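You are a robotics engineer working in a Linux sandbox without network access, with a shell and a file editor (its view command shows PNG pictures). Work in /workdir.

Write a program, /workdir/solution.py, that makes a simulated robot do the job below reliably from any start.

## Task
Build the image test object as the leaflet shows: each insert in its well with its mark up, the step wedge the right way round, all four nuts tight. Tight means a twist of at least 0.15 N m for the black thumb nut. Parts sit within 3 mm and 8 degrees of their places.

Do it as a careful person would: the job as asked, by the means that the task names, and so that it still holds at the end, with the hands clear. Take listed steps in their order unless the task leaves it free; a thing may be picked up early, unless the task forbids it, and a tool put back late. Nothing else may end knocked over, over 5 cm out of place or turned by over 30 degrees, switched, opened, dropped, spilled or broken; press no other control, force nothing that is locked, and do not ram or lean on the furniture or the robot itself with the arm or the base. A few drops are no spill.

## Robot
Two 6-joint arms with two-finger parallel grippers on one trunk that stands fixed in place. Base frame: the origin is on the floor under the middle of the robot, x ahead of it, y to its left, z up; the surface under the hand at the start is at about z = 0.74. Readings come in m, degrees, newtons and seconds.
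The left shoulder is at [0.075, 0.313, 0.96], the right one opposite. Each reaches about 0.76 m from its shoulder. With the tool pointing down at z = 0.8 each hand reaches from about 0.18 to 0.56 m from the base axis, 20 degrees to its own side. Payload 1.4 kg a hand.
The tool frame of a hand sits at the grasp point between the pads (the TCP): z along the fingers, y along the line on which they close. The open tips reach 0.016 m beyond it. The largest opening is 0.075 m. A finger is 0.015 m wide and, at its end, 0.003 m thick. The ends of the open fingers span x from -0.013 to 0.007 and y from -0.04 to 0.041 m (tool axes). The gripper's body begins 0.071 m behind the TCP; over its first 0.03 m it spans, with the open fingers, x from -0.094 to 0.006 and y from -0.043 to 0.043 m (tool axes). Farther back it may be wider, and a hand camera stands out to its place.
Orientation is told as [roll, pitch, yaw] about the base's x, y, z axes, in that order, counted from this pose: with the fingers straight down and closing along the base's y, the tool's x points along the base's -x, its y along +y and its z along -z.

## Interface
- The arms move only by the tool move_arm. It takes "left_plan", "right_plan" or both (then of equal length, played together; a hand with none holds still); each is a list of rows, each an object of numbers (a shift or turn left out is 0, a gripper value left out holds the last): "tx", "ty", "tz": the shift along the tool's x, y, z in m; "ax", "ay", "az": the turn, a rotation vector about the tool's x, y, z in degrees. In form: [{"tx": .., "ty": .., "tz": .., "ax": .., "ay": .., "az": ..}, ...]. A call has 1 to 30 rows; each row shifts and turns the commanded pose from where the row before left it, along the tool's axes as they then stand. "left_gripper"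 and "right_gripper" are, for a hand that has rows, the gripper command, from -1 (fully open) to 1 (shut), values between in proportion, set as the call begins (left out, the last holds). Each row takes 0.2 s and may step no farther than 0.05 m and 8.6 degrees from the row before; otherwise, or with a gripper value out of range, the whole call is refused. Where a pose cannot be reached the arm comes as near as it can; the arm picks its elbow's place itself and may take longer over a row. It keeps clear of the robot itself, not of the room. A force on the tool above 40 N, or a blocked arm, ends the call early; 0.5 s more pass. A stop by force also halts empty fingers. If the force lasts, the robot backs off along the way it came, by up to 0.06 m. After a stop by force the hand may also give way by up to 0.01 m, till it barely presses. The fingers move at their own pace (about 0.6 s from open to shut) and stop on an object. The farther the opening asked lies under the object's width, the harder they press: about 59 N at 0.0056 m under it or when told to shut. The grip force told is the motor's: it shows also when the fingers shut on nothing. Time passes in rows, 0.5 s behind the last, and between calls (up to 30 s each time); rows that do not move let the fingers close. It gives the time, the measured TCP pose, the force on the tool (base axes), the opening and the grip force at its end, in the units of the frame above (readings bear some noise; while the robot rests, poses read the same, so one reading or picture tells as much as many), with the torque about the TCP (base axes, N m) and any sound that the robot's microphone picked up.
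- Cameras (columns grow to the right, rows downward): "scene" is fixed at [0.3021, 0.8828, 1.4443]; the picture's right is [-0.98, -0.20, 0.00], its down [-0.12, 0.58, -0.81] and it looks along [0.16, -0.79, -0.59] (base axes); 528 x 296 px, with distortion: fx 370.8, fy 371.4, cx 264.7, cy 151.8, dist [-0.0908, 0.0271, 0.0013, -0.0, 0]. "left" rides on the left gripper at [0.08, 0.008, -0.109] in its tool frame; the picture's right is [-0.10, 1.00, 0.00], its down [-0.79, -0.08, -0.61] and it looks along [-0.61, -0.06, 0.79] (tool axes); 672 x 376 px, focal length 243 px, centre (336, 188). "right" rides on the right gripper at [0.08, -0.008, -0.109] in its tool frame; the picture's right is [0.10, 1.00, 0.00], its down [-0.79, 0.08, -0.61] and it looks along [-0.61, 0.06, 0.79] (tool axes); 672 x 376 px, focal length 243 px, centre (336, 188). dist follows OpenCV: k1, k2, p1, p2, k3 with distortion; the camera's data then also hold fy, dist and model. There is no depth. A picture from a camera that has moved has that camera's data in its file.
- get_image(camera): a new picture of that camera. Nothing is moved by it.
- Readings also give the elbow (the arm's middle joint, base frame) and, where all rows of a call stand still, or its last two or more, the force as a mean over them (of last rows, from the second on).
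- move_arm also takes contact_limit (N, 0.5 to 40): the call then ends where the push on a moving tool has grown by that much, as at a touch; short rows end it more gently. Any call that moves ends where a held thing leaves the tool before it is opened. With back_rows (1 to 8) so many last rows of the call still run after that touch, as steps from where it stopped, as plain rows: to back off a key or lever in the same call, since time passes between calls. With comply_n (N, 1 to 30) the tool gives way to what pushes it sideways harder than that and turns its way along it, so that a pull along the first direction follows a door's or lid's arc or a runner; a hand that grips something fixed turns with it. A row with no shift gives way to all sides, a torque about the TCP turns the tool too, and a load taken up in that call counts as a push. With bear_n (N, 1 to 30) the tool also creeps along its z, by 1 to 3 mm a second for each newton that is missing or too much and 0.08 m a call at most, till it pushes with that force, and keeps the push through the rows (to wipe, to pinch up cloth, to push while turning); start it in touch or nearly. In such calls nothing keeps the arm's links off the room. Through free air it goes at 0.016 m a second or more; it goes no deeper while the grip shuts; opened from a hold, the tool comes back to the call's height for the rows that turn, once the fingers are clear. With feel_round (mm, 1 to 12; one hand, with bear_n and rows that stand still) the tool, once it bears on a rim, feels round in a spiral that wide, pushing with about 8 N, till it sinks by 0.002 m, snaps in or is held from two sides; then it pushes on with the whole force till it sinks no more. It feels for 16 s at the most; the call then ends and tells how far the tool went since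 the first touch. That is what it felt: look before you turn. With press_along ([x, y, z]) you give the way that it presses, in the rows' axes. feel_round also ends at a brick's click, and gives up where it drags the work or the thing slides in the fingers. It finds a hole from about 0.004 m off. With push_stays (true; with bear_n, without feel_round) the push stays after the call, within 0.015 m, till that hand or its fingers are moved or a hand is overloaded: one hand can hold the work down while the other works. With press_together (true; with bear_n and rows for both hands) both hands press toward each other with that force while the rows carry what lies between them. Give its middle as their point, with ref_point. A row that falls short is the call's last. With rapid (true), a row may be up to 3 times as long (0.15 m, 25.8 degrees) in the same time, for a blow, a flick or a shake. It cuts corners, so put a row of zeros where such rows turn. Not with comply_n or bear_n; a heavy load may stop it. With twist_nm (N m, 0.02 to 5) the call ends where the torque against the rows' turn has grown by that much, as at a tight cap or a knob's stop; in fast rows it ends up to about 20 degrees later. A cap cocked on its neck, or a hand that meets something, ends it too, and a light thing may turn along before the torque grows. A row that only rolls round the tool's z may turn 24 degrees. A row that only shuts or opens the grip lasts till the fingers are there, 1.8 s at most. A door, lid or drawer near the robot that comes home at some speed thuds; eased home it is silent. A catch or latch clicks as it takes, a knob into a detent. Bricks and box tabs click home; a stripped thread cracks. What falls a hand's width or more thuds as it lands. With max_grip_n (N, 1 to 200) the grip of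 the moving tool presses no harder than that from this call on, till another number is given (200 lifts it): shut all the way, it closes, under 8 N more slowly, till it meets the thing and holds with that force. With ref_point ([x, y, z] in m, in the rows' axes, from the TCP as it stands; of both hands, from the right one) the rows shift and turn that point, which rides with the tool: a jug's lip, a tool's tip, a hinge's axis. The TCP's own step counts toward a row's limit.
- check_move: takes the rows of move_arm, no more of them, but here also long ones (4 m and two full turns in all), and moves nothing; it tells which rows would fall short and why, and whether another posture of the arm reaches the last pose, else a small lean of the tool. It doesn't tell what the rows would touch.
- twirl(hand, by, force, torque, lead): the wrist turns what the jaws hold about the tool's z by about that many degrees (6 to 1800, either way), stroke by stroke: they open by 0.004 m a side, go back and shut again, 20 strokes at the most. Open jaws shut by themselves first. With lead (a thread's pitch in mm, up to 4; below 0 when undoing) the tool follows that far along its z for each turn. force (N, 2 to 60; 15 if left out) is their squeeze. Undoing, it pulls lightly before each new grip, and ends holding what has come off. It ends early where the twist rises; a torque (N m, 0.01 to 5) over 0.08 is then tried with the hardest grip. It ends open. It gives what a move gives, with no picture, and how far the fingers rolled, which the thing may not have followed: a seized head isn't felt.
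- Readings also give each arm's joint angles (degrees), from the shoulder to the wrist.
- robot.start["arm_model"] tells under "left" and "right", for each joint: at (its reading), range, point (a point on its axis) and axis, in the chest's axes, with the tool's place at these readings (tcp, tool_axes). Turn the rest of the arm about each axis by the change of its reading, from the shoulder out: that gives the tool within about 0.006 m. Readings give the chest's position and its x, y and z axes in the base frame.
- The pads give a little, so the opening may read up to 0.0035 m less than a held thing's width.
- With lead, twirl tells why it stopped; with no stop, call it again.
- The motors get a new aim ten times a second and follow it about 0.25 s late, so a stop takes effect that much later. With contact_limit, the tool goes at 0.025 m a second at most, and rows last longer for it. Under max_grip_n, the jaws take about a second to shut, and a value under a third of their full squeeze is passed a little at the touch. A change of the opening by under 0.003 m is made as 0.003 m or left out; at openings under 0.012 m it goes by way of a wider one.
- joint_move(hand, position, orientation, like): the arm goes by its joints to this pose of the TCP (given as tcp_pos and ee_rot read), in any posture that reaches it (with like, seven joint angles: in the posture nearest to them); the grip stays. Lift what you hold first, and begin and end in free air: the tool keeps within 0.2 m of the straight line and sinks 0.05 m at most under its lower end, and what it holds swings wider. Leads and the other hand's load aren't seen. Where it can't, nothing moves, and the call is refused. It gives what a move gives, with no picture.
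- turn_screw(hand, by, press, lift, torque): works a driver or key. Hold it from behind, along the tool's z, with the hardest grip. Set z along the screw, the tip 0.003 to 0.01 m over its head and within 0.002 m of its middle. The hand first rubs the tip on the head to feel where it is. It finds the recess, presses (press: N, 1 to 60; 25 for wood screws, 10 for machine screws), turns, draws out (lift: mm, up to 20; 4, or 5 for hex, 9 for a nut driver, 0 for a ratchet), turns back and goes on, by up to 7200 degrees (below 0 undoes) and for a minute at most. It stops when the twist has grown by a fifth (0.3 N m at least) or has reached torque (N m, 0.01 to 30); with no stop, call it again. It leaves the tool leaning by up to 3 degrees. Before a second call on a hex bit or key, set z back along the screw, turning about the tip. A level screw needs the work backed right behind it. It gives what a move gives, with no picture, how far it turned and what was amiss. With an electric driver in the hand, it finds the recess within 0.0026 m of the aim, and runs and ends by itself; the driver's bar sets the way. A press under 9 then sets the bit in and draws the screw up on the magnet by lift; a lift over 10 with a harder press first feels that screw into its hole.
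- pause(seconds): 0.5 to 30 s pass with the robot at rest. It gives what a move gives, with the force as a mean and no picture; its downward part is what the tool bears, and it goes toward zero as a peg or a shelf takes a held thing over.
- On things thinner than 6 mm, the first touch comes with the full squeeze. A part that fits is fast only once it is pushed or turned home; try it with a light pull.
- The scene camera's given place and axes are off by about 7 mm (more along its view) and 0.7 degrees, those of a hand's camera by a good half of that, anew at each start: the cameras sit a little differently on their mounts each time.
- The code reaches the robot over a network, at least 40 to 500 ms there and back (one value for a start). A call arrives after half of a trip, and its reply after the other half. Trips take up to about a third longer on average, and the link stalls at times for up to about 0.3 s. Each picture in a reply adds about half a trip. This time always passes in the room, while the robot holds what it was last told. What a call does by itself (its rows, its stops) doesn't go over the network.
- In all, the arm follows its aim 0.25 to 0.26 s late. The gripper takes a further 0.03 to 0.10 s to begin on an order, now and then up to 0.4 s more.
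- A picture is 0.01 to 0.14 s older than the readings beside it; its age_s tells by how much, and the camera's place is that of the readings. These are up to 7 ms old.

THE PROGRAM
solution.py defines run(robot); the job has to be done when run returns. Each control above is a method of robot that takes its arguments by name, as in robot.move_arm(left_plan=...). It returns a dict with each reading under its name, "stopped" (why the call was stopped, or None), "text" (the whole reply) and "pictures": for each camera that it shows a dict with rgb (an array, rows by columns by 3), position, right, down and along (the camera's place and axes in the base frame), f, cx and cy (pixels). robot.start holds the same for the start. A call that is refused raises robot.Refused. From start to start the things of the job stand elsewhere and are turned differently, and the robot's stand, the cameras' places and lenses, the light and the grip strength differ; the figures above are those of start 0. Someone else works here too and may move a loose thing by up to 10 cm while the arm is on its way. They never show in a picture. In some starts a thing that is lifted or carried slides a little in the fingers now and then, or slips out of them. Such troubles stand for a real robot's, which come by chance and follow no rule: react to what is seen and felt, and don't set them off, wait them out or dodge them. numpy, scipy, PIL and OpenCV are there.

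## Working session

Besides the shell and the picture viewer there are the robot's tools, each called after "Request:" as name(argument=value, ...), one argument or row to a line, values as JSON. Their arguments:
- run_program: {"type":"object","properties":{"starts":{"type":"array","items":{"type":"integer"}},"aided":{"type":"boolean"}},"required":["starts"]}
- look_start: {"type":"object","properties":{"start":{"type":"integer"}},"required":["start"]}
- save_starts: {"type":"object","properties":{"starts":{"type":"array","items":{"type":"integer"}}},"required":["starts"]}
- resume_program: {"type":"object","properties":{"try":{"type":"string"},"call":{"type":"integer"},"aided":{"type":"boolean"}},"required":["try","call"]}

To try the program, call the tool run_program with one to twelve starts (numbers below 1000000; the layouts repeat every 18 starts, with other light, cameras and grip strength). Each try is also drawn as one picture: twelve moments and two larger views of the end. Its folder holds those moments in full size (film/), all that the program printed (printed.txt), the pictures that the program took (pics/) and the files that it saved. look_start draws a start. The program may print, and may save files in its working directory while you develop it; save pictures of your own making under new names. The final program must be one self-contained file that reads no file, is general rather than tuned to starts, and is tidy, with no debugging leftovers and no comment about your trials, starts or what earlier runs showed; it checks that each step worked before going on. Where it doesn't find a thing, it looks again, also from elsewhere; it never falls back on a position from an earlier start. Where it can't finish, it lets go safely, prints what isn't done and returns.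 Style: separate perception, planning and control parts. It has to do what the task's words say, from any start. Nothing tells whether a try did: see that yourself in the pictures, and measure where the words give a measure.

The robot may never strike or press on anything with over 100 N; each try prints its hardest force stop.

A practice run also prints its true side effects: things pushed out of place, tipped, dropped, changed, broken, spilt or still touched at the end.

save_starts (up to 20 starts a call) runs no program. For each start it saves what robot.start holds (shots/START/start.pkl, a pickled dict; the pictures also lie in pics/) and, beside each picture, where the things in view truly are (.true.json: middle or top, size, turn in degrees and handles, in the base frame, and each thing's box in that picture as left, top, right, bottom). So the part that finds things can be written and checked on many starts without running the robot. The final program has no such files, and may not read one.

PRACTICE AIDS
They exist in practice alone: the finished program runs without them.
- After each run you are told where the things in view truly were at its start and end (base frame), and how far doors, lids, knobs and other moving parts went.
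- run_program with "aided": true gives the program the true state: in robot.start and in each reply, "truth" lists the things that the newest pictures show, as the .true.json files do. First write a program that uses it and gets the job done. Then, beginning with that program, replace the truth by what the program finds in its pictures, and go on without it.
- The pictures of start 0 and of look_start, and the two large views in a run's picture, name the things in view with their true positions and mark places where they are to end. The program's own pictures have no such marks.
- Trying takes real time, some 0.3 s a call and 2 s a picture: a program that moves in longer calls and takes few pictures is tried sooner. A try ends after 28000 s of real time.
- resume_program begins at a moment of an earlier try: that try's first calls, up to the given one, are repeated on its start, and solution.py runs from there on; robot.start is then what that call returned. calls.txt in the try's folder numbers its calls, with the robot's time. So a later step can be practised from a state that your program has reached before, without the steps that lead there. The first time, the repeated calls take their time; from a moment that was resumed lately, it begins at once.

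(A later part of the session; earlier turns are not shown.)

```bash
cd /workdir && cat src/f_model.py src/g_plan.py
```

```text
from e_bench import *
# ----------------------------------------------------------------------------
# Perception: the arms as they truly are
# ----------------------------------------------------------------------------

STIFFNESS = np.radians([80.0, 80, 80, 10, 10, 10])
OPEN = 0.075
CAMERA_BOX = box((0.064, 0.096), (-0.026, 0.026), (-0.128, -0.092))


def hand_solids(width):
    """The gripper at an opening as convex solids, in the tool frame."""
    solids = [box((-0.094, 0.006), (-0.046, 0.046), (-0.11, -0.062))]
    for side in (1, -1):
        tip, knee, root = (box((back, 0.006), side * (width / 2 + np.array([0, thick])), (z,))
                           for z, back, thick in ((0.016, -0.005, 0.0024), (-0.006, -0.023, 0.0063),
                                                  (-0.068, -0.072, 0.028)))
        solids += [np.stack(ends, 1).reshape(8, 3) for ends in ((tip, knee), (knee, root))]
    return solids


def finger_shape(width):
    """The outline of the finger tips as the hand's camera sees it."""
    lines = (((6, 2.7, 14), (6, 5.9, -4), (0, 1, 0), 1.5), ((4, 0.1, 16), (-3, 0.1, 16), (0, -1, 0), 1.5),
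             ((-8, -0.2, 12.5), (-24, -0.2, -8), (0, -1, 0), 3), ((6, 0.5, 14.7), (6, 1.5, 14.7), UP, 0.3))
    rows = []
    for mirror in (np.ones(3), np.array([1, -1, 1])):
        for *ends, outward, spacing in lines:
            first, last = (np.array(ends) / 1000 + (0, width / 2, 0)) * mirror
            rows.append(line_edges(first, last, outward * mirror, BLACK, spacing / 1000))
    return lambda eye: np.vstack(rows)


def read_pose(reply, hand):
    roll, pitch, yaw = reply[hand + "_ee_rot"]
    rotation = turn((0, 0, yaw)) @ turn((0, pitch, 0)) @ turn((roll, 0, 0)) @ TOOL_DOWN
    return pose(reply[hand + "_tcp_pos"], rotation)


class ArmModel:
    """An arm's chain with its errors: joint offsets, a drift of the readings, the base's shift
    and tilt, the fingers' shift and the camera's turn."""

    SPREADS = np.repeat([0.7, 1.5, 3, 1.5, 0.012, 0.012, 0.7, 0.0015, 0.5], [1, 2, 2, 1, 3, 3, 2, 3, 3])
    DRIFT_WEIGHTS = np.array([57.3] * 3 + [8.0] * 3)

    def __init__(self, start, hand):
        self.chain = Chain(start, hand)
        self.side = 1 if hand == "left" else -1
        self.shoulder = self.chain.points[0]
        picture = start["pictures"][hand]
        axes = orthonormal(np.array([picture["right"], picture["down"], picture["along"]]).T)
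        self.seen_mount = inverse(read_pose(start, hand)) @ pose(picture["position"], axes)
        self.sightings = []
        self.adjust(np.zeros(len(self.SPREADS)))

    def adjust(self, errors):
        self.errors = errors
        self.offsets, self.drift, shift, tilt, fingers, camera = np.split(errors, [6, 9, 12, 14, 17])
        self.base = pose(self.shoulder + shift, turn((*tilt, 0))) @ pose(-self.shoulder)
        self.fingers = pose(fingers)
        self.mount = pose(rotation=turn(camera)) @ self.seen_mount

    def find_fingers(self, pictures, width):
        """Places the camera on the hand by where the finger tips show; tells whether they did."""
        views = [View(picture, self.seen_mount) for picture in pictures]
        fit = Fit(views, finger_shape(width), np.eye(4), [0.004] * 3 + [0.4] * 3, (14, 12, 9, 6, 4, 2.5, 2))
        if fit.quality > 0.6:
            self.seen_mount = inverse(fit.pose) @ self.seen_mount
            self.adjust(self.errors)
        return fit.quality > 0.6

    def bend(self, true_joints):
        """How far the joints truly stand from their readings."""
        slopes = self.chain.jacobian(true_joints)[1] * self.DRIFT_WEIGHTS[:, None]
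        drift = np.r_[self.drift, 0, 0, 0] * self.DRIFT_WEIGHTS
        return self.offsets + slopes.T @ np.linalg.solve(slopes @ slopes.T + 0.045 ** 2 * np.eye(6), drift)

    def tool(self, joints):
        true_joints = joints + self.offsets
        for _ in range(5):
            true_joints = joints + self.bend(true_joints)
        return self.base @ self.chain.forward(true_joints) @ self.fingers

    def camera(self, joints):
        return self.tool(joints) @ self.mount

    def azimuth(self, point):
        return bearing(point[:2] - self.shoulder[:2])

    def distance(self, points):
        return np.linalg.norm(points[..., :2] - self.shoulder[:2], axis=-1)

    def solve(self, goal, seed=None, elbow=17, margin=2):
        """Joint readings that put the tool at goal with the elbow bent; None if there are none."""
        if seed is None:
            azimuth = self.azimuth(goal[:3, 3])
            roll = wrap(bearing(goal[:3, 1]) - 90 - azimuth)
            if abs(roll) > 130:
                return None
            seed = np.array([-self.side * azimuth, 45, 70, 60, 90, self.side * roll])
        true_joints = self.chain.solve(inverse(self.base) @ goal @ inverse(self.fingers), seed + self.offsets)
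        if true_joints is None:
            return None
        joints = true_joints - self.bend(true_joints)
        both, (low, high) = np.array([joints, true_joints]), self.chain.limits.T
        within = (both > low + margin).all() and (both < high - margin).all()
        return joints if within and both[:, 2].min() > elbow else None

    def lean(self, joints, force):
        """How far the soft joints must be aimed past their place to exert a force at the tool."""
        return np.degrees(self.chain.jacobian(joints + self.offsets)[1][:3].T @ force) / STIFFNESS

    def calibrate(self, anchors):
        """Adjusts the errors so that all sightings of the plate agree; returns where it last lay.

        A sighting holds the joints, the plate's pose in the camera, that pose's deviation and the
        number of the place where the plate then lay. anchors gives the poses of known places.
        """
        count = len(self.SPREADS)
        unknown = {place: self.camera(joints) @ seen for joints, seen, _, place in self.sightings
                   if place not in anchors}

        def unpack(values):
            self.adjust(values[:count] * self.SPREADS)
            steps = values[count:].reshape(-1, 3)
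            return {**anchors, **{place: nudged(levelled(frame, PLATE_TOP), np.r_[step[:2] / 1000, 0, 0, 0, step[2]])
                                  for (place, frame), step in zip(unknown.items(), steps)}}

        def misfits(values):
            plates = unpack(values)
            return np.concatenate([difference(self.camera(joints) @ seen, plates[place])
                                   / np.hypot(2 * deviation, [0.0008] * 3 + [0.2] * 3)
                                   for joints, seen, deviation, place in self.sightings] + [values[:count]])

        first = np.r_[self.errors / self.SPREADS, np.zeros(3 * len(unknown))]
        result = least_squares(misfits, first + 1e-3, loss="soft_l1", f_scale=2, ftol=1e-3, max_nfev=15)
        self.misfit = result.fun[:-count].std()
        return unpack(result.x)[self.sightings[-1][3]]
from f_model import *
# ----------------------------------------------------------------------------
# Planning: clearance, paths and viewpoints
# ----------------------------------------------------------------------------

LOW_THINGS = (0, 0, 0, 1, 1, 0, TABLE + 0.035)


@functools.lru_cache(maxsize=None)
def hand_points(width):
    return np.vstack([filled(solid) for solid in hand_solids(width) + [CAMERA_BOX]])


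def clearance(points, blocks, enough=0.03):
    """The least gap between points and blocks. Passing over a block counts 4 mm more."""
    low, high = points.min(0), points.max(0)
    size = (np.hypot(blocks[:, 3], blocks[:, 4]) + blocks[:, 5] + enough)[:, None]
    near = ((blocks[:, :2] > low[:2] - size) & (blocks[:, :2] < high[:2] + size)).all(1)
    least = enough
    for x, y, yaw, half_x, half_y, rounding, top in blocks[near & (blocks[:, 6] > low[2] - enough)]:
        lower = points[points[:, 2] < top + least]
        east, north, (cosine, sine, _) = lower[:, 0] - x, lower[:, 1] - y, heading(yaw)
        beside = np.hypot(np.maximum(np.abs(east * cosine + north * sine) - half_x, 0),
                          np.maximum(np.abs(north * cosine - east * sine) - half_y, 0)) - rounding
        least = np.maximum(beside, lower[:, 2] - top + 0.004).min(initial=least)
    return least


def eased(steps):
    """Shares of a way that is that many full steps long, slow at both ends."""
    count = max(1, math.ceil(steps) + 1)
    sizes = np.minimum(1, np.minimum((np.arange(count) + 1) / 2, (count - np.arange(count) - 0.3) / 2))
    while steps / sizes.sum() > 1:
        sizes = np.insert(sizes, len(sizes) // 2, 1)
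    return np.cumsum(sizes) / sizes.sum()


def follow(model, start, tools):
    """The joint path through some tool poses; None if one is out of reach."""
    path = [start]
    for tool in tools:
        path.append(model.solve(tool, path[-1], elbow=15.5, margin=0.5))
        if path[-1] is None:
            return None
    return path[1:]


def line(model, start, goal, pace=0.015):
    """A straight path from some joints to a tool pose, in steps of at most pace."""
    tool = model.tool(start)
    way = difference(goal, tool)
    steps = max(np.linalg.norm(way[:3]) / pace, np.linalg.norm(way[3:]) / 6)
    return follow(model, start, [nudged(tool, way * share) for share in eased(steps)])


def rolls(tool, frame, angle):
    """Tool poses that turn about a frame's z, in quick rows."""
    return [spun(frame, angle * share) @ inverse(frame) @ tool for share in eased(abs(angle) / 22)]


def sweep(model, start, goal):
    """A smooth joint path that does not sag below the line between its ends."""
    tools = [model.tool(start + (goal - start) * share) for share in np.linspace(0, 1, 7)]
    steps = np.array([difference(after, before) for before, after in zip(tools, tools[1:])])
    length = np.maximum(np.linalg.norm(steps[:, :3], axis=1) / 0.036, np.linalg.norm(steps[:, 3:], axis=1) / 7)
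    path = []
    for share in eased(6 * length.max()):
        joints = start + (goal - start) * share
        tool = model.tool(joints)
        sag = tools[0][2, 3] + share * (tools[-1][2, 3] - tools[0][2, 3]) - tool[2, 3]
        raised = model.solve(shifted(tool, sag * UP), joints) if sag > 0.002 else None
        path.append(joints if raised is None else raised)
    return path


def route(model, start, goal, points, blocks):
    """A path up, across and down that keeps some points of the tool frame well clear of the blocks."""
    first, last = model.tool(start), model.tool(goal)
    blocks, options = np.vstack([blocks, LOW_THINGS]), []
    for rise in (0, 0.015, 0.03, 0.045, 0.06, 0.08, 0.11):
        level = min(first[2, 3], last[2, 3]) + rise
        up, down = ([] if level < tool[2, 3] + 0.002 else line(model, joints, shifted(tool, (level - tool[2, 3]) * UP), 0.025)
                    for joints, tool in ((start, first), (goal, last)))
        if up is None or down is None:
            break
        up, down = [start] + up, down[::-1] + [goal]
        across = sweep(model, up[-1], down[0])
        gap = min(clearance(apply(model.tool(joints), points), blocks) for joints in up[-1:] + across)
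        options.append((gap - 0.05 * rise, up[1:] + across + down[1:]))
        if gap > 0.018:
            break
    return max(options, key=lambda option: option[0])[1]


def viewpoint(model, blocks, target, height, swing, least_tilt=0):
    """Joints from which the camera, that high above target, sees it clear of the fingers."""
    for rise, tilt in itertools.product((0, 0.03, 0.06), range(least_tilt, 45, 5)):
        tool = tool_pose((0, 0, 0), model.azimuth(target) + model.side * swing, tilt)
        ray = tool[:3, :3] @ (-0.3, 0, 0.95)
        tool = shifted(tool, target - ray * (height + rise) / -ray[2] - tool[:3, :3] @ model.mount[:3, 3])
        joints = model.solve(tool, elbow=32)
        if joints is not None and clearance(apply(tool, hand_points(OPEN)), blocks) > 0.025:
            return joints
    return None


# ----------------------------------------------------------------------------
# Planning: how to take a part and where to put it
# ----------------------------------------------------------------------------

YAWS, TILTS = np.arange(0, 360, 18), np.arange(0, 50, 10)
TAKING, LEAVING = 0.018, 0.007
RELAY_EFFORT = 4.0


def grasp_pose(kind, yaw, tilt):
    """The tool's pose in the frame of a standing part."""
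    tool = tool_pose((0, 0, 0), yaw, tilt)
    pad, tips = apply(tool, (0, 0, 0.011)), apply(tool, box((-0.005, 0.006), (0,), (0.016,)))
    return shifted(tool, (-pad[0], -pad[1], kind.grip - kind.height / 2 - tips[:, 2].min()))


def effort(model, tool, width, blocks):
    """How awkward a tool pose is, by a straight elbow, a wrist near its end and things close by."""
    joints = model.solve(tool, elbow=24, margin=3) if model.distance(tool[:3, 3]) < 0.7 else None
    if joints is None:
        return math.inf
    points = apply(tool, hand_points(round(width, 3)))
    gap = min(clearance(points, blocks, 0.008), clearance(points, np.array([PLATFORM]), 0.04) - 0.019)
    if gap < 0.001:
        return math.inf
    elbow = joints[2] + min(0, model.bend(joints)[2])
    return (max(0, 52 - elbow) / 14) ** 2 + (joints[5] / 110) ** 4 + ((0.008 - gap) / 0.004) ** 2


def efforts(model, kind, frame, room, blocks, wanted):
    """The efforts of holding a part at frame, by tilt and by yaw, for the wanted yaws."""
    table = np.full((len(TILTS), len(YAWS)), math.inf)
    for row, column in itertools.product(range(len(TILTS)), np.flatnonzero(wanted)):
        tool = frame @ grasp_pose(kind, YAWS[column], TILTS[row])
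        table[row, column] = effort(model, tool, kind.width + room, blocks) + (TILTS[row] / 28) ** 2
    return table


def spins(kind):
    return range(0, 360, kind.symmetry or YAWS[1])


def stroke(model, frame, blocks):
    """The effort of turning a nut at frame clockwise, and the hand's first and last yaw in that frame."""
    yaws = model.azimuth(frame[:3, 3]) - yaw_of(frame) + np.arange(108, -109, -12)
    gains = [1 - effort(model, frame @ grasp_pose(NUT, yaw, 0), NUT.width + 0.01, blocks) / 6 for yaw in yaws]
    gain, first, last = max((sum(gains[first:last + 1]), first, last)
                            for first, last in itertools.combinations(range(len(yaws)), 2))
    return 8 * (1 - gain / len(yaws)) if gain > 3 else math.inf, yaws[first], yaws[last]


def seat_efforts(model, bench, seat):
    """The efforts of seating a part, by the tilt and the yaw with which it was taken."""
    kind, frame, blocks = seat.kind, levelled(bench.plate, PLATE_TOP) @ seat.frame, bench.blocks()
    if kind is NUT:
        return np.where(TILTS == 0, stroke(model, frame, blocks)[0], math.inf)[:, None] + np.zeros(len(YAWS))
    table = 1.5 * efforts(model, kind, frame, LEAVING, blocks, kind.takes(YAWS))
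    return np.min([np.roll(table, -spin // YAWS[1], 1) for spin in spins(kind)], 0)


def free_spot(bench, kind, models, near, but=None):
    """A bare spot of the table, handy for these arms and near some points; None if there is none."""
    spots = bench.ground.grid[::4, ::4].reshape(-1, 3)
    spots = spots[(bench.ground.room(spots) > kind.span + 0.02) & (spots[:, 0] > 0.25)]
    costs = (sum((np.maximum(0, np.abs(model.distance(spots) - 0.35) - 0.06) / 0.03) ** 2 for model in models)
             + sum(np.linalg.norm(spots - point, axis=1) for point in near) / 0.1)
    blocks = bench.blocks(but)[2:]
    for spot in spots[np.argsort(costs)]:
        if clearance(spot[None] - 0.1 * UP, blocks, 0.2) > kind.span + 0.035:
            return pose(spot + UP * kind.height / 2)
    return None


def choose_grasp(bench, models, part, seat):
    """The arm and the grasp with which to take a part, and the pose at which to set it down and
    take it anew, if it does not go straight to its seat. None if there is no way."""
    kind, blocks = part.kind, bench.blocks(part)
    takes = {model: efforts(model, kind, part.pose, TAKING, blocks, kind.takes(YAWS)) for model in models}
    leaves = {model: seat_efforts(model, bench, seat) for model in models}
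    options = [(takes[model] + leaves[model], model, None) for model in models]
    for giver, taker in itertools.product(models, repeat=2):
        if takes[giver].min() + leaves[taker].min() + RELAY_EFFORT >= min(option[0].min() for option in options):
            continue
        spot = free_spot(bench, kind, (giver, taker), (part.pose[:3, 3], bench.plate[:3, 3]), part)
        if spot is None:
            continue
        tables = {model: efforts(model, kind, spot, TAKING, blocks, YAWS >= 0) for model in {giver, taker}}
        for shift, yaw in enumerate(YAWS):
            onward = (np.roll(tables[taker], -shift, 1) + leaves[taker]).min() + RELAY_EFFORT
            options.append((takes[giver] + np.roll(tables[giver], -shift, 1) + onward, giver, spun(spot, yaw)))
    table, model, spot = min(options, key=lambda option: option[0].min())
    row, column = np.unravel_index(table.argmin(), table.shape)
    return (model, grasp_pose(kind, YAWS[column], TILTS[row]), spot) if table.min() < math.inf else None


def choose_spin(model, kind, grip, frame, blocks, choices):
    """The turn about its axis with which a held part is put at frame most easily; None if none will do."""
    costs = [effort(model, spun(frame, spin) @ inverse(grip), kind.width + LEAVING, blocks) for spin in choices]
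    return choices[np.argmin(costs)] if min(costs) < math.inf else None


# ----------------------------------------------------------------------------
# Planning: bringing the plate within reach
# ----------------------------------------------------------------------------

WEB = Kind("web between two wells", 0.02, WELL_DEPTH, 0.0025)
WEBS = [flat_pose(x, y, -WELL_DEPTH / 2, yaw)
        for x, y, yaw in ((0.003, 0, 90), (-0.016, 0.019, 0), (-0.016, -0.019, 0))]
PLATE_RIM = np.vstack([rectangle_edges((0, 0, 0), *PLATE_HALF, ANY, 0.016)[:, :2],
                       box(*np.outer(PLATE_HALF, (-1, 1)))])


def carried(places, points):
    """Points of the plate's frame for rows of x, y and yaw."""
    turned = np.exp(1j * np.radians(places[..., 2:])) * (points @ (1, 1j))
    return np.stack([turned.real, turned.imag], -1) + places[..., None, :2]


def place_efforts(bench, models, places):
    """How awkward the open seats are with the plate at each of these places."""
    total = np.zeros(len(places))
    for seat in bench.open_seats():
        points = carried(places, seat.frame[None, :2, 3])[:, 0]
        sources = np.array([part.pose[:3, 3] for part in bench.likeliest(seat.kind)] or [WORK_CENTRE])
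        supplier = min(models, key=lambda model: model.distance(sources).mean())
        handy, scale = (0.42, 0.018) if seat.kind is NUT else (0.47, 0.04)
        total += np.min([(np.maximum(0, model.distance(points) - handy) / scale) ** 2
                         + RELAY_EFFORT * (model is not supplier) for model in models], 0)
        total += (np.maximum(0, 0.275 - points[:, 0]) / 0.018) ** 2
    return total


def plate_route(bench, models):
    """Places (x, y, yaw) over which to slide the plate: out to a free spot, round, and to its goal."""
    start = np.r_[bench.plate[:2, 3], yaw_of(bench.plate)]
    xs, ys = np.arange(0.28, 0.5, 0.01), np.arange(-0.16, 0.17, 0.01)
    goals = box(xs, ys, start[2] + np.arange(-100, 101, 10))
    gaps = bench.ground.room(carried(goals, PLATE_RIM)).min(1)
    costs = (place_efforts(bench, models, goals) + np.abs(goals[:, 2] - start[2]) / 90
             + (np.maximum(0, 0.016 - gaps) / 0.004) ** 2)
    if place_efforts(bench, models, start[None])[0] < costs.min() + 3:
        return []
    options = []
    for index in np.argsort(costs)[:200:5]:
        turning = box(xs, ys)
        corners = [np.broadcast_to(start, (len(turning), 3)), np.insert(turning, 2, start[2], 1),
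                   np.insert(turning, 2, goals[index, 2], 1), np.broadcast_to(goals[index], (len(turning), 3))]
        ways = np.hstack([np.linspace(first, last, 12, axis=1) for first, last in zip(corners, corners[1:])])
        gaps = bench.ground.room(carried(ways, PLATE_RIM)).min(2)
        totals = (costs[index] + ((np.maximum(0, 0.016 - gaps) / 0.005) ** 2).mean(1) * 4
                  + np.linalg.norm(np.diff(ways[..., :2], axis=1), axis=2).sum(1) / 0.1)
        options.append((totals.min(), [corner[totals.argmin()] for corner in corners]))
    corners = min(options, key=lambda option: option[0])[1]
    return [first + (last - first) * share for first, last in zip(corners, corners[1:]) if np.any(first != last)
            for share in eased(np.linalg.norm((last - first) / (0.012, 0.012, 5)))]


def choose_haul(bench, models, places):
    """The arm and the hold (in the plate's frame) that slide the plate over the most of these places."""
    plates = [levelled(bench.plate, PLATE_TOP)] + [flat_pose(x, y, PLATE_TOP, yaw) for x, y, yaw in places]
    blocks, options = bench.blocks(bench.plate), []
    for model, web, yaw, tilt in itertools.product(models, WEBS, (0, 180), (0, 10, 20, 27)):
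        hold = web @ grasp_pose(WEB, yaw, tilt)
        costs = list(itertools.takewhile(math.isfinite, (effort(model, plate @ hold, WEB.width, blocks)
                                                         for plate in plates)))
        if len(costs) > 1:
            cost = costs[0] + (tilt / 15) ** 2 + 100 * np.linalg.norm(web[:2, 3]) + 20 * (1 - len(costs) / len(plates))
            options.append((cost, model, hold, plates[1:len(costs)]))
    return min(options, key=lambda option: option[0])[1:] if options else None
```

```bash
cd /workdir && cat src/h_arm.py src/i_job.py
```

```text
from g_plan import *
# ----------------------------------------------------------------------------
# Control: one arm
# ----------------------------------------------------------------------------

PARK = np.array([-25.0, 15, 90, 70, 90, 0])
GRIP_FORCE = 30


class Setback(Exception):
    """A step did not work."""


class Arm:
    """Moves an arm along joint paths, making up for the friction and the softness of its joints.

    lags holds how far each joint trails its command, going down and going up. held is the part
    in the fingers and grip its pose in the tool frame.
    """

    def __init__(self, robot, hand):
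        self.robot, self.hand, self.model = robot, hand, ArmModel(robot.start, hand)
        self.lags = np.array([[-0.33, -0.7, -0.45, -0.35, -0.45, -0.42], [0.27, 0.7, 0.35, 0.4, 0.45, 0.42]])
        self.gains, self.held, self.grip = np.ones(3), None, None
        self.read(robot.start)
        self.anchor()

    def read(self, reply):
        """Takes the joints from a reply, refined by the tool pose, which is told more finely."""
        self.reply, self.width = reply, reply[self.hand + "_grip_width"]
        joints = np.array(reply[self.hand + "_joint angles"])[JOINTS]
        tool, jacobian = self.model.chain.jacobian(joints)
        weights = np.array([1000.0] * 3 + [1] * 3)
        system = np.vstack([jacobian * weights[:, None], np.eye(6)])
        wanted = np.r_[difference(read_pose(reply, self.hand), tool) * weights, np.zeros(6)]
        self.joints = joints + np.linalg.lstsq(system, wanted, rcond=None)[0]

    @property
    def tool(self):
        return self.model.tool(self.joints)

    def anchor(self):
        """Sets the commanded pose to the present one, so that it is known exactly."""
        reply, hand = self.reply, self.hand
        self.command = read_pose(reply, hand)
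        self.read(self.robot.joint_move(hand=hand, position=list(reply[hand + "_tcp_pos"]),
                                        orientation=list(reply[hand + "_ee_rot"]),
                                        like=list(reply[hand + "_joint angles"])))

    def commands(self, path, pushes, relax):
        """Joint commands that lead the path by friction and by the forces to be exerted.

        With relax they end where friction holds the joints from both sides. Also gives the way
        that each joint last went.
        """
        middle, band = self.lags.mean(0), np.diff(self.lags, axis=0)[0] / 2
        load = UP * (self.held.kind.weight if self.held else 0)
        commands, ways = [], np.zeros(6)
        for before, joints, push in zip([self.joints] + path, path, np.broadcast_to(pushes, (len(path), 3))):
            ways = np.where(np.abs(joints - before) > 0.01, np.sign(joints - before), ways)
            commands.append(joints + middle + band * ways + self.model.lean(joints, push + load))
        return commands + [commands[-1], commands[-1] - band * ways] * relax, ways

    def rows(self, commands, scale):
        """The rows for joint commands, rounded as the robot rounds them, with the poses they give."""
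        rows, reached = [], self.command
        for joints in commands:
            start, goal = reached, self.model.chain.forward(joints)
            whole = difference(goal, start)
            count = int(max(np.linalg.norm(whole[:3]) / 0.049, np.linalg.norm(whole[3:]) / 8.5) / scale) + 1
            for part in range(1, count + 1):
                step = inverse(reached) @ nudged(start, whole * part / count)
                shift, spin = np.round(step[:3, 3], 4), np.round(turn_of(step[:3, :3]), 2)
                reached = reached @ pose(shift, turn(spin))
                rows.append((dict(zip(("tx", "ty", "tz", "ax", "ay", "az"), np.r_[shift, spin].tolist())), reached))
        return rows

    def send(self, rows, width, **options):
        if width is not None:
            options[self.hand + "_gripper"] = float(np.clip(1 - 2 * width / OPEN, -1, 1))
        for first in range(0, len(rows), 30):
            plan, poses = zip(*rows[first:first + 30])
            self.read(self.robot.move_arm(**{self.hand + "_plan": list(plan)}, **options))
            self.command = poses[-1]
            if self.reply["stopped"] or "out of reach" in self.reply["text"]:
                self.command = read_pose(self.reply, self.hand)
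                raise Setback(self.reply["stopped"] or "a pose is out of reach")
        if self.held and not self.holds(self.held.kind):
            raise Setback(f"the {self.held.kind.name} has left the fingers")

    def play(self, path, width=None, push=0.0, relax=True, free=False, **options):
        """Follows a joint path. From a path through free air it learns the joints' lags."""
        commands, ways = self.commands(path, push, relax)
        self.send(self.rows(commands, 3 if options.get("rapid") else 1), width, **options)
        if free:
            self.lags += 0.5 * np.clip(path[-1] - self.joints, -0.4, 0.4) * [ways < 0, ways > 0]

    def slide(self, *tools, pace=0.01, **options):
        """Goes straight from one tool pose to the next."""
        path = [self.joints]
        for tool in tools:
            path += line(self.model, path[-1], tool, pace) or self.out_of_reach()
        self.play(path[1:], **options)

    def trace(self, tools, **options):
        """Goes through tool poses, one to a row."""
        self.play(follow(self.model, self.joints, tools) or self.out_of_reach(), **options)

    def travel(self, goal, blocks, width=None):
        """Goes over all blocks to some joint angles or to a tool pose."""
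        joints = goal if goal.ndim == 1 else self.model.solve(goal)
        if joints is None:
            self.out_of_reach()
        points = hand_points(round(max(self.width, width or 0), 2))
        if self.held:
            points = np.vstack([points, apply(self.grip, self.held.kind.bulk)])
        self.play(route(self.model, self.joints, joints, points, blocks), width, free=True)

    def out_of_reach(self):
        raise Setback(f"the {self.hand} arm does not reach there")

    def holds(self, kind):
        return abs(self.width + 0.001 - kind.width) < 0.0035

    def close(self, force=GRIP_FORCE):
        self.send([({"tz": 0.0}, self.command)], 0.0, max_grip_n=force)

    def release(self, width):
        """Stops pressing on what the fingers hold, then opens them."""
        self.held = None
        self.play([self.joints], relax=False)
        self.send([({"tz": 0.0}, self.command)], width)

    def picture(self):
        return self.robot.get_image(camera=self.hand)["pictures"][self.hand]

    def look(self, picture=None):
        view = View(picture or self.picture(), self.model.camera(self.joints), self.gains)
        return view.without([apply(self.tool, solid) for solid in hand_solids(self.width)], 3)

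    def lower_held(self, drop):
        """Takes the held part to hang that much lower, along the line of sight that pictures leave open."""
        frame = self.tool @ self.grip
        sight = frame[:3, 3] - self.model.camera(self.joints)[:3, 3]
        self.grip = inverse(self.tool) @ shifted(frame, sight * drop / -sight[2])

    def tune_camera(self):
        """Finds the camera's colour cast and its place on the hand; tells whether the fingers showed."""
        picture = self.picture()
        self.gains = self.gains * colour_gains(self.look(picture))
        return self.model.find_fingers([self.robot.start["pictures"][self.hand], picture], self.width)

    def find_held(self, view):
        """Corrects the grip by how the held part shows; returns the view without that part."""
        kind, guess = self.held.kind, self.tool @ self.grip
        axes = turn((0, 0, bearing(self.tool[:3, 1]) - 90))
        trials = [Sighting(view, kind, guess, [0.002, 0.0006, 0.0015, 0.5, 2, 3], axes=axes,
                           start=shifted(guess, axes @ (x, 0, z))) for x, z in box((0, 0.003, -0.003), (0, -0.003))]
        best = max(trials, key=lambda trial: trial.score)
        if best.quality > 0.5:
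            self.grip = inverse(self.tool) @ kind.turned_like(best.pose, guess)
        return view.without([] if kind is COVER else [apply(self.tool @ self.grip, kind.corners)], 2)
from h_arm import *
# ----------------------------------------------------------------------------
# Control: the job
# ----------------------------------------------------------------------------

TOUR = [(75, 0.19, 0), (25, 0.15, 0), (10, 0.16, 35), (-25, 0.2, 0), (-75, 0.17, 0)]
SURVEY = [(0.3, 0.1, 0.27, 0), (0.3, 0.33, 0.25, 0), (0.48, 0.27, 0.22, 55), (0.6, 0.37, 0.2, 0),
          (0.6, 0.17, 0.2, 0), (0.48, 0.27, 0.22, -55)]
OVER_STUDS = STUD_HEIGHT + 0.008
NUT_GRIP, PROOF_TURN, TIGHT = 25, 2.4, 0.27


class Job:
    """Builds the test object. place counts the places where the plate has lain."""

    def __init__(self, robot):
        self.arms = {arm.model: arm for arm in (Arm(robot, "right"), Arm(robot, "left"))}
        self.bench, self.place, self.anchors, self.toured = Bench(), 0, {}, set()

    # Looking around

    def park(self, arm):
        if np.abs(arm.joints - PARK).max() > 5:
            arm.travel(PARK, self.bench.blocks())

    def use(self, arm):
        """Gets the other arm out of the way, and this one calibrated where the plate now lies."""
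        for other in self.arms.values():
            if other is not arm:
                self.park(other)
        self.active = arm
        if self.bench.plate is not None and (arm, self.place) not in self.toured:
            self.tour(arm)
        return arm

    def look_at(self, arm, target, height, swing, tilt=0):
        """A view of target; None if the arm cannot give one."""
        blocks = self.bench.blocks()
        joints = viewpoint(arm.model, blocks, target, height, swing, tilt)
        if joints is None:
            return None
        arm.travel(joints, blocks, OPEN)
        return arm.look()

    def tour(self, arm):
        """Calibrates an arm by views of the plate from several sides, and returns these."""
        bench, model, views = self.bench, arm.model, []
        for swing, height, tilt in TOUR:
            view = self.look_at(arm, bench.plate[:3, 3], height, swing, tilt)
            fit = view and bench.track_plate(view)
            if fit:
                model.sightings.append((arm.joints, inverse(view.camera) @ fit.pose, fit.deviation, self.place))
                bench.plate = model.calibrate(self.anchors)
                views.append((view, arm.joints))
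        for view, joints in views:
            view.camera = model.camera(joints)
        self.anchors = {self.place: bench.plate}
        self.toured.add((arm, self.place))
        return [view for view, _ in views]

    def survey(self, arm):
        views = [self.look_at(arm, np.array([x, arm.model.side * y, TABLE]), height, swing)
                 for x, y, height, swing in SURVEY]
        return list(filter(None, views))

    def get_bearings(self):
        bench, views = self.bench, []
        for arm, other in itertools.permutations(self.arms.values()):
            self.park(other)
            for swing in (30, -10, 60):
                arm.travel(viewpoint(arm.model, bench.blocks(), WORK_CENTRE, 0.27, swing), bench.blocks())
                if arm.tune_camera() and bench.track_plate(arm.look(), 0.2):
                    break
            else:
                raise Setback("the pink plate was not found")
            views += self.tour(arm) + self.survey(arm)
        for view in views:
            bench.ground.add(view)
        bench.ground.clear(bench.plate)
        bench.observe(views)

    def find_plate(self, arm, view):
        if not self.bench.track_plate(view):
            raise Setback("the pink plate was lost from sight")

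    # The plate

    def bring_plate(self):
        """Slides the plate to where the arms reach all its seats."""
        for _ in range(4):
            places = plate_route(self.bench, self.arms)
            choice = places and choose_haul(self.bench, self.arms, places)
            if not choice:
                return
            model, hold, plates = choice
            self.haul(self.use(self.arms[model]), hold, plates)

    def haul(self, arm, hold, plates):
        """Takes the plate by the web between two wells, bears some of its weight and slides it."""
        bench, opening = self.bench, WEB.width + 0.012
        arm.travel(shifted(bench.plate @ hold, UP * (OVER_STUDS + WELL_DEPTH)), bench.blocks(), opening)
        self.find_plate(arm, arm.look())
        arm.slide(shifted(bench.plate @ hold, UP * 0.016), free=True)
        self.find_plate(arm, arm.look())
        arm.slide(shifted(bench.plate @ hold, UP * 0.014), bench.plate @ hold, pace=0.005)
        arm.close(40)
        start = bench.plate @ hold
        tools = [shifted(plate @ hold, UP * (bench.plate[2, 3] - PLATE_TOP)) for plate in plates]
        steps = np.diff([tool[:3, 3] for tool in [start] + tools], axis=0)
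        pushes = 3.5 * UP + 2.5 * steps / np.maximum(np.linalg.norm(steps, axis=1, keepdims=True), 0.003)
        arm.trace(tools, push=pushes, relax=False)
        arm.release(opening)
        bench.plate = levelled(arm.tool @ inverse(hold), PLATE_TOP)
        self.place += 1
        arm.slide(shifted(arm.tool, UP * 0.06), pace=0.02)
        self.find_plate(arm, arm.look())

    # Taking and putting

    def take(self, part, seat):
        """Picks a part up. Returns the arm, and where to set the part down if it cannot go to its seat."""
        bench, kind = self.bench, part.kind
        over = UP * (kind.height - kind.grip + 0.012)
        for _ in range(3):
            choice = choose_grasp(bench, self.arms, part, seat)
            if choice is None:
                part.doubt()
                raise Setback(f"the {kind.name} is out of reach")
            model, grasp, spot = choice
            arm, planned = self.use(self.arms[model]), part.pose
            arm.travel(shifted(planned @ grasp, over), bench.blocks(), kind.width + TAKING)
            if not bench.confirm(arm.look(), part):
                part.evidence = 0
                raise Setback(f"the {kind.name} is not where it was")
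            if apart(part.pose, planned) < 0.012 and abs(yaw_of(inverse(planned) @ part.pose)) < 10:
                break
        tool = part.pose @ grasp
        arm.slide(shifted(tool, over - 0.004 * UP), tool, pace=0.008, free=True)
        arm.close()
        if not arm.holds(kind):
            raise Setback(f"the fingers missed the {kind.name}")
        arm.held, arm.grip = part, inverse(arm.tool) @ part.pose
        arm.grip[1, 3] = -arm.grip[1, 2] * (kind.grip + 0.005 - kind.height / 2)
        bench.parts.remove(part)
        return arm, spot

    def let_go(self, arm):
        """Opens the fingers a little and lifts them clear of the part, which it returns."""
        part, kind = arm.held, arm.held.kind
        part.pose = arm.tool @ arm.grip
        arm.release(kind.width + LEAVING)
        arm.slide(shifted(arm.tool, UP * (kind.height - kind.grip + 0.018)), pace=0.015)
        return part

    def set_down(self, arm, spot):
        """Stands the held part on the table."""
        arm.travel(shifted(spot @ inverse(arm.grip), UP * 0.015), self.bench.blocks())
        arm.slide(shifted(spot @ inverse(arm.grip), -0.003 * UP), pace=0.006)
        self.bench.parts.append(self.let_go(arm))

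    def seated_tool(self, arm, seat):
        """The tool's pose with the held part home in a seat."""
        bench, kind = self.bench, seat.kind
        frame, choices = bench.plate @ seat.frame, spins(kind)
        if kind is NUT:
            yaw = stroke(arm.model, frame, bench.blocks())[1]
            choices = [yaw - bearing(inverse(arm.grip)[:3, 1]) + 90]
        spin = choose_spin(arm.model, kind, arm.grip, frame, bench.blocks(), choices)
        if spin is None:
            raise Setback(f"the {kind.name} cannot be put in as it is held")
        return lambda rise=0.0: shifted(spun(bench.plate @ seat.frame, spin) @ inverse(arm.grip), rise * UP)

    def put(self, arm, seat):
        """Lowers the held part into its seat; tells whether it went in."""
        kind, tool = seat.kind, self.seated_tool(arm, seat)
        high = OVER_STUDS - seat.frame[2, 3] + kind.height / 2
        for _ in range(3):
            arm.travel(tool(high), self.bench.blocks())
            self.find_plate(arm, arm.find_held(arm.look()))
            arm.slide(tool(seat.depth + 0.007), tool(seat.depth + 0.004), free=True)
            if (self.screw if kind is NUT else self.sink)(arm, seat, tool):
                return True
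        return False

    def sink(self, arm, seat, tool):
        """Goes down, feels round where the part meets a rim, and goes home once the part is in."""
        def rise():
            return arm.tool[2, 3] - tool()[2, 3]

        arm.slide(tool(seat.depth + 0.001), tool(seat.depth - 0.013), pace=0.005)
        if rise() > seat.depth - 0.005:
            arm.lower_held(np.clip(rise() - seat.depth, -0.004, 0.004))
            arm.trace([shifted(tool(seat.depth - 0.008), 0.006 * share * heading(1440 * share))
                       for share in np.linspace(0, 1, 30)])
        if rise() > seat.depth - 0.004:
            return False
        if rise() > 0.001:
            arm.slide(shifted(arm.tool, -UP * (rise() + 0.004)), pace=0.008)
        return rise() < 0.004

    def screw(self, arm, seat, tool):
        """Sets the held nut on its stud and gives it a first turn; tells whether the thread holds it."""
        frame = self.bench.plate @ seat.frame
        _, first, last = stroke(arm.model, frame, self.bench.blocks())
        arm.slide(tool(seat.depth + 0.001), tool(seat.depth - 0.007), pace=0.004)
        arm.lower_held(np.clip(arm.tool[2, 3] - tool(seat.depth - 0.0007)[2, 3], -0.004, 0.004))
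        down = tool(seat.depth - 0.008)
        arm.trace([shifted(down, 0.004 * math.sin(math.pi * share) * heading(1080 * share))
                   for share in np.linspace(0, 1, 20)])
        arm.trace(rolls(down, frame, last - first), rapid=True)
        before = arm.tool
        arm.slide(shifted(before, 0.012 * UP), pace=0.006)
        threaded = arm.tool[2, 3] - before[2, 3] < 0.0055
        if threaded:
            arm.slide(before)
        return threaded

    def check(self, arm, seat, allowed=0.0025):
        """Tells whether a seat's part shows in it, no higher than allowed; looks from elsewhere before saying no."""
        bench = self.bench
        for swing in (None, 40, -40):
            view = arm.look() if swing is None else self.look_at(arm, (bench.plate @ seat.frame)[:3, 3], 0.15, swing)
            height = bench.height_in_seat(view, seat) if view and bench.track_plate(view) else None
            if height is not None and -0.003 < height < allowed:
                return True
        return False

    # The nuts

    def is_tight(self, arm, frame):
        """Twists the held nut through the soft wrist; tells whether it stands that."""
        for _ in range(5):
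            goal = rolls(arm.tool, frame, -PROOF_TURN)[-1]
            arm.trace([goal] * 2, relax=False)
            if difference(arm.tool, goal)[5] * STIFFNESS[5] > TIGHT:
                return True
        return False

    def run_down(self, arm, seat):
        """Turns a nut that is on its stud, stroke by stroke; tells whether it got tight."""
        bench, opening = self.bench, NUT.width + 0.016

        def tool(yaw, rise=0.0):
            return bench.plate @ seat.frame @ pose(rise * UP) @ grasp_pose(NUT, yaw, 0)

        _, first, last = stroke(arm.model, bench.plate @ seat.frame, bench.blocks())
        arm.travel(tool(first, 0.028), bench.blocks(), opening)
        self.find_plate(arm, arm.look())
        arm.slide(tool(first, 0.024), tool(first), free=True)
        frame = bench.plate @ seat.frame
        for _ in range(16):
            arm.close(NUT_GRIP)
            if not arm.holds(NUT):
                return False
            try:
                arm.trace(rolls(tool(first), frame, last - first), rapid=True, relax=False, twist_nm=TIGHT)
            except Setback:
                if not arm.holds(NUT):
                    return False
                if self.is_tight(arm, frame):
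                    return True
            yaw = wrap(bearing((inverse(frame) @ arm.tool)[:3, 1]) - 90 - first + 150) + first - 150
            arm.trace([arm.tool] + rolls(tool(yaw), frame, first - yaw), width=opening, rapid=True, relax=False)
        return False

    def tighten(self, seat):
        frame, blocks = self.bench.plate @ seat.frame, self.bench.blocks()
        arm = self.use(self.arms[min(self.arms, key=lambda model: stroke(model, frame, blocks)[0]
                                     - (model is self.active.model))])
        for _ in range(4):
            tight = self.run_down(arm, seat)
            arm.release(NUT.width + 0.016)
            arm.slide(shifted(arm.tool, UP * 0.03), pace=0.015)
            if tight and self.check(arm, seat):
                return
        raise Setback("a nut could not be tightened")

    def search(self, kind, near):
        """Looks for parts of a kind till none is missing: around a point, then all over the table."""
        bench, arms = self.bench, sorted(self.arms.values(), key=lambda arm: arm.model.distance(near))
        stops = [(arms[0], near * (1, 1, 0) + UP * TABLE, 0.19, swing) for swing in (0, 60, -60)]
        stops += [(arm, np.array([x, arm.model.side * y, TABLE]), height - 0.03, swing + 20)
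                  for arm in arms for x, y, height, swing in SURVEY]
        for arm, target, height, swing in stops:
            if len(bench.likeliest(kind)) == bench.missing(kind):
                return
            view = self.look_at(self.use(arm), target, height, swing)
            if view:
                bench.observe([view], fallen=True)

    def recover(self, kind):
        """After a setback: frees the hand, and finds the part in question again."""
        arm = self.active
        near = arm.tool[:3, 3]
        if arm.held and arm.holds(arm.held.kind):
            spot = free_spot(self.bench, kind, [arm.model], [near])
            self.set_down(arm, spun(spot, yaw_of(arm.tool @ arm.grip)))
        else:
            arm.release(max(arm.width, kind.width + LEAVING))
            arm.slide(shifted(arm.tool, UP * 0.03))
        self.search(kind, near)

    def fill(self, seat):
        bench = self.bench
        for _ in range(8):
            try:
                self.search(seat.kind, WORK_CENTRE) if not bench.likeliest(seat.kind) else None
                part = min(bench.likeliest(seat.kind), key=lambda part: apart(part.pose, bench.plate))
                arm, spot = self.take(part, seat)
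                if spot is not None:
                    self.set_down(arm, spot)
                elif self.put(arm, seat):
                    self.let_go(arm)
                    bench.filled.append(seat)
                    if seat.kind is NUT or self.check(arm, seat):
                        return
                    bench.filled.remove(seat)
                    raise Setback(f"the {seat.kind.name} is not in its seat")
                else:
                    raise Setback(f"the {seat.kind.name} did not go in")
            except Setback as setback:
                print(f"Trying again: {setback}.")
                self.recover(seat.kind)
        raise Setback(f"the {seat.kind.name} could not be put in")

    def steps(self):
        steps = [self.get_bearings, self.bring_plate]
        for seat in self.bench.seats:
            steps += [functools.partial(step, seat) for step in [self.fill] + [self.tighten] * (seat.kind is NUT)]
        return steps
```

```bash
cd /workdir && cat devlog.py dl.py lg r tmp/ed.py tmp/x2.py tmp/v2.py
```

```text
"""Development-only logging and checkpoints."""
import pickle, time, sys, os, cv2, numpy as np
from i_job import *
import i_job
np.set_printoptions(precision=1,suppress=True,linewidth=200)
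LOG=[]; MOVES=[]; CALLS=[0]; LAST={}; MM=np.array([1e3]*3+[1]*3); TXT=open('dev.txt','a',buffering=1)
NAMES={'fibre':BLUE,'speck':YELLOW,'mass':GREEN,'spacer':SPACER,'nut':NUT,'plug':PLUG,'wedge':WEDGE,'cover':COVER}
def kind_of(t): return next((k for n,k in NAMES.items() if n in t['name']),None)
def note(*a): print('[%d %.0fs]'%(CALLS[0],LAST.get('clock',0)),*a,file=TXT)
class Spy:
    def __init__(s,r): s.r=r; s.start=r.start; s.Refused=r.Refused
    def __getattr__(s,n):
        f=getattr(s.r,n)
        def g(**k):
            CALLS[0]+=1; d=f(**k); LAST[n]=d
            if 'clock' in d: LAST['clock']=d['clock']
            if n!='get_image': MOVES.append(dict(call=CALLS[0],n=n,tag=tag(4,5),k={a:(len(b) if 'plan' in a else b) for a,b in k.items()},d={a:b for a,b in d.items() if a not in('pictures','truth')}))
            if d.get('stopped'): note('STOPPED',d['stopped'])
            if 'heard' in d.get('text','').lower() or 'sound' in d.get('text','').lower(): note('SOUND',[l for l in d['text'].splitlines() if 'heard' in l.lower() or 'sound' in l.lower()])
            return d
        return g
def tag(skip,n=2):
    f=sys._getframe(1); out=[]
    while f:
        if f.f_code.co_filename.endswith(('i_job.py','h_arm.py')): out.append(f.f_code.co_name)
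        f=f.f_back
    return '<'.join(out[:n])
def wrap_method(cls,name,after,before=None):
    old=getattr(cls,name)
    def new(s,*a,**k):
        b=before(s,*a,**k) if before else None
        r=old(s,*a,**k); after(s,r,b,*a,**k); return r
    setattr(cls,name,new)
def after_look(s,v,b,*a):
    d=LAST['get_image']; v.index=len(LOG)
    LOG.append(dict(tag=tag(1),h=s.hand,q=s.joints,w=s.width,png=cv2.imencode('.png',d['pictures'][s.hand]['rgb'])[1],f=v.focal,cam=v.camera,tool=s.tool,gains=s.gains,errors=s.model.errors,truth=d.get('truth'),call=CALLS[0],clock=LAST.get('clock'),held=s.held and s.held.kind.name,grip=s.grip,plate=JOB[0].bench.plate,filled=[JOB[0].bench.seats.index(x) for x in JOB[0].bench.filled]))
wrap_method(Arm,'look',after_look)
JOB=[None]
def truth_plate():
    for t in LAST['get_image'].get('truth') or []:
        if 'pink' in t['name']: LAST['tp']=flat_pose(*t['centre'][:2],PLATE_TOP,t['yaw'])
    return LAST.get('tp')
def after_track(s,f,b,v,*a):
    tp=truth_plate(); LOG[-1]['fit']=f and f.pose
    note(' plate',tag(1),f and 'n%d q%.2f'%(f.support,f.quality),f and b is not None and 'd'+str(difference(f.pose,b)*MM),f and tp is not None and 'err'+str(difference(f.pose,tp)*MM) or '')
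wrap_method(Bench,'track_plate',after_track,lambda s,*a:s.plate)
def after_confirm(s,ok,b,v,p):
    T=[t for t in LAST['get_image'].get('truth') or [] if kind_of(t) is p.kind]
    note(' confirm',p.kind.name,ok,'d',difference(p.pose,b)*MM,'err',min([(p.pose[:3,3]-t['centre'])*1e3 for t in T],key=np.linalg.norm,default=None))
wrap_method(Bench,'confirm',after_confirm,lambda s,v,p:p.pose)
BS=[None]
import h_arm,e_bench
def bs(*a,**k): BS[0]=best_sighting(*a,**k); return BS[0]
h_arm.best_sighting=bs; e_bench.best_sighting=bs
def sg(): return 'q%.2f c%.2f s%.2f'%(BS[0].quality,BS[0].colour,BS[0].share)
class Sg(Sighting):
    def __init__(s,*a,**k):
        Sighting.__init__(s,*a,**k)
        if BS[0] is None or s.score>BS[0].score: BS[0]=s
h_arm.Sighting=Sg
def before_held(s,v): BS[0]=None; return s.grip
def after_held(s,r,b,v): LOG[-1]['grip2']=s.grip; note(' held',sg(),'d',difference(s.grip,b)*MM)
wrap_method(Arm,'find_held',after_held,before_held)
def after_height(s,h,b,v,seat):
    tp=truth_plate(); e=''
    T=[t for t in LAST['get_image'].get('truth') or [] if kind_of(t) is seat.kind]
    if T and tp is not None:
        e=min([difference(inverse(tp)@flat_pose(*t['centre'],t['yaw']),seat.frame)*MM for t in T],key=lambda d:np.linalg.norm(d[:3])); e[5]=wrap(e[5],seat.kind.symmetry or 1e-3); e=e[[0,1,2,5]]
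    note(' height',h and '%.1f'%(h*1e3),sg(),'true',e)
wrap_method(Bench,'height_in_seat',after_height)
def after_play(s,r,b,path,*a,**k):
    t=tag(1,3); FR.append(dict(t=t,h=s.hand,path=np.array([b[1]]+path),lags=b[0],q=s.joints,k=k,load=s.held and s.held.kind.weight))
    if 'look_at' in t or 'park' in t: return
    note('  move',t,len(path),'miss',difference(s.tool,s.model.tool(path[-1]))*MM,'w%.1f'%(s.width*1e3),'z%.1f'%(s.tool[2,3]*1e3))
FR=[]
wrap_method(Arm,'play',after_play,lambda s,*a,**k:(s.lags.copy(),s.joints))
wrap_method(Arm,'close',lambda s,r,b,*a:note('  close w%.1f'%(s.width*1e3),s.reply[s.hand+'_gripper_force']))
wrap_method(Arm,'lower_held',lambda s,r,b,d:note('  CONTACT',s.held.kind.name,'%.1f'%(d*1e3)))
wrap_method(Job,'search',lambda s,r,b,k,n:note('searched',k.name,[(p.pose[:3,3]*100,round(lean_of(p.pose)),round(p.evidence,1)) for p in s.bench.likeliest(k)]))
i_job.print=lambda *a:(note('PRINT',*a),print(*a))
wrap_method(Job,'is_tight',lambda s,r,b,arm,f:note('TIGHT',r,arm.reply[arm.hand+'_wrist_torque'],'strokes',sum('twist_nm' in m['k'] for m in MOVES)))
wrap_method(Job,'screw',lambda s,r,b,*a:note('THREADED',r))
wrap_method(Job,'tour',lambda s,r,b,arm:note('tour',arm.hand,len(r),'misfit %.2f'%arm.model.misfit,arm.model.errors/arm.model.SPREADS))
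def cg(*a):
    c=choose_grasp(*a); note('grasp',a[2].kind.name,a[2].pose[:3,3]*100,c and ('RL'[c[0].side>0],round(180-lean_of(c[1])),c[2] is not None and c[2][:2,3]*100)); return c
i_job.choose_grasp=cg
class P(pickle.Pickler):
    def persistent_id(s,o):
        if isinstance(o,Kind) and o in KINDS: return 'K%d'%KINDS.index(o)
        if isinstance(o,Spy): return 'R'
class U(pickle.Unpickler):
    def persistent_load(s,i): return s.robot if i=='R' else KINDS[int(i[1:])]
def checkpoint(job,k):
    keep={p:p.views for p in job.bench.parts}
    for p in keep: p.views=p.views[:3] if p.kind is WEDGE else []
    with open('ck%02d.pkl'%k,'wb') as f: P(f).dump((job,CALLS[0]))
    for p in keep: p.views=keep[p]
    note('CHECKPOINT',k,'call',CALLS[0],'cpu %.0f'%time.process_time())
def restore(path,robot):
    u=U(open(path,'rb')); u.robot=robot; job,CALLS[0]=u.load(); b=job.bench; n=[b.seats.index(x) for x in b.filled]; b.seats=leaflet(); b.filled=[b.seats[i] for i in n]
    if max([p.evidence for p in b.parts],default=0)>20:
        for p in b.parts: p.evidence/=50
        for k in KINDS:
            for p in [p for p in b.parts if p.kind is k and p not in b.likeliest(k)]: p.doubt()
    return job
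C_OLD=[0]
def save(**k): pickle.dump(dict(log=LOG,moves=MOVES,fr=FR,**k),open('log.pkl','wb'))
"""dev: load logs"""
import sys,pickle,glob,time; sys.path[:0]=['/workdir','/workdir/src','/workdir/tmp']
from ov import crop,draw,ring,mont
import importlib,os
for f in sorted(os.listdir('/workdir/src')):
    if f.endswith('.py'): globals().update({k:v for k,v in vars(importlib.import_module(f[:-3])).items() if not k.startswith('__')})
np.set_printoptions(precision=2,suppress=True,linewidth=200)
MM=np.array([1e3]*3+[1]*3)
def load(run):
    D=pickle.load(open(glob.glob('/workdir/runs/%s*/log.pkl'%run)[0] if not run.endswith('pkl') else run,'rb'))
    for l in D['log']: l['rgb']=cv2.imdecode(l['png'],1)
    return D
def mkview(l,m=None,margin=3):
    cam,tool=(m.camera(l['q']),m.tool(l['q'])) if m else (l['cam'],l['tool'])
    v=View(dict(rgb=l['rgb'],f=l['f'],cx=336,cy=188),cam,l['gains']).without([apply(tool,s) for s in hand_solids(l['w'])],margin); v.tool=tool; v.l=l
    return v
def show(v): return (255*np.clip(v.image,0,1)**(1/2.6)).astype('u1')
NAMES={'fibre':BLUE,'speck':YELLOW,'mass':GREEN,'spacer':SPACER,'nut':NUT,'plug':PLUG,'wedge':WEDGE,'cover':COVER}
def kind_of(t): return next((k for n,k in NAMES.items() if n in t['name']),None)
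#!/bin/sh
# lg RUN [grep-pattern]: compact dev log
for f in /workdir/runs/$1*/dev.txt; do echo "== $f"; grep -v "tour<\|release\|<let_go\|Trace\|File\|\^\^\|~~" $f | grep -E "${2:-.}" | sed 's/<fill//; s/  */ /g; s/\[ /[/g; s/ \]/]/g; s/ insert//' | cut -c1-${3:-150}; done
#!/bin/sh
cd /workdir; python3 -c "import sys; sys.path.insert(0,'/workdir'); sys.argv=sys.argv[1:]; exec(open('tmp/'+sys.argv[0]+'.py').read())" "$@"
def sub(f,a,b,n=1):
    p='/workdir/'+(f if '.' in f else [x for x in __import__('glob').glob('/workdir/src/%s_*.py'%f)][0][9:]); s=open(p).read()
    assert s.count(a)>=1,('NOT FOUND',f,a[:70]); assert n==0 or s.count(a)==n,('COUNT',s.count(a),a[:70]); open(p,'w').write(s.replace(a,b))
def between(f,a,b,new):
    p='/workdir/'+(f if '.' in f else [x for x in __import__('glob').glob('/workdir/src/%s_*.py'%f)][0][9:]); s=open(p).read()
    assert s.count(a)==1,('COUNT',s.count(a),a); i=s.index(a); j=s.index(b,i+len(a)) if b else len(s); open(p,'w').write(s[:i]+new+s[j:])
b=job.bench
for k,step in list(enumerate(job.steps()))[17:]:
    step(); checkpoint(job,k+1)
seat=b.seats[-2]; arm=job.active
if job.run_down(arm,seat):
    frame=b.plate@seat.frame; arm.close(200)
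    for a in (3,4,5,6,8,10):
        goal=rolls(arm.tool,frame,-a)[-1]; arm.trace([goal]*3,relax=False); note('BRUTE',a,'lag %.1f'%difference(arm.tool,goal)[5],arm.reply[arm.hand+'_wrist_torque'],arm.width,[l for l in arm.reply['text'].splitlines() if not l.startswith(('left','right','clock','chest'))])
arm.release(.04); arm.slide(shifted(arm.tool,.04*UP)); job.check(arm,seat)
from dl import *
# v2 RUN hw,hh,sc calls: edge agreement of the held part / seated part / part to take
D=load(sys.argv[1]); ims=[]; K={k.name:k for k in KINDS}; hw,hh,sc=map(float,sys.argv[2].split(',')); S=leaflet()
for l in D['log']:
    if str(l['call']) not in sys.argv[3:]: continue
    v=mkview(l); ax=turn((0,0,bearing(l['tool'][:3,1])-90))
    if l['held']: k=K[l['held']]; P=l['tool']@l['grip']; sp=[.002,.0006,.0015,.5,2,3]
    elif 'check' in l['tag']: s=S[l['filled'][-1]]; k=s.kind; P=l['fit']@s.frame; sp=[.0005,.0005,.004,.5,.5,1]
    else:
        s=min([s for k in KINDS for s in detect(v,k,l['tool'][:3,3],.04,True)],key=lambda s:apart(s.pose,l['tool']),default=None); k,P=(s.kind,s.pose) if s else (None,l['tool']); sp=[.003,.003,.001,.3,.3,3]
    im,M=crop(show(v),v.project(P[:3,3]),hw,hh,sc); t=''
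    if k:
        f=Fit([v],k.shape,P,sp,axes=ax); m=f.matches[0]; uv=v.project(apply(f.pose,m.local)); t='q%.2f'%f.quality
        if len(uv): draw(im,M,uv[f.agree>.5],(0,255,0),dots=True); draw(im,M,uv[f.agree<=.5],(0,0,255),dots=True)
    cv2.putText(im,'%d %s'%(l['call'],t),(3,14),0,.5,(255,255,255)); ims.append(im)
mont(ims,'tmp/m.png',max(1,int(1500//(2*hw*sc))),1)
```

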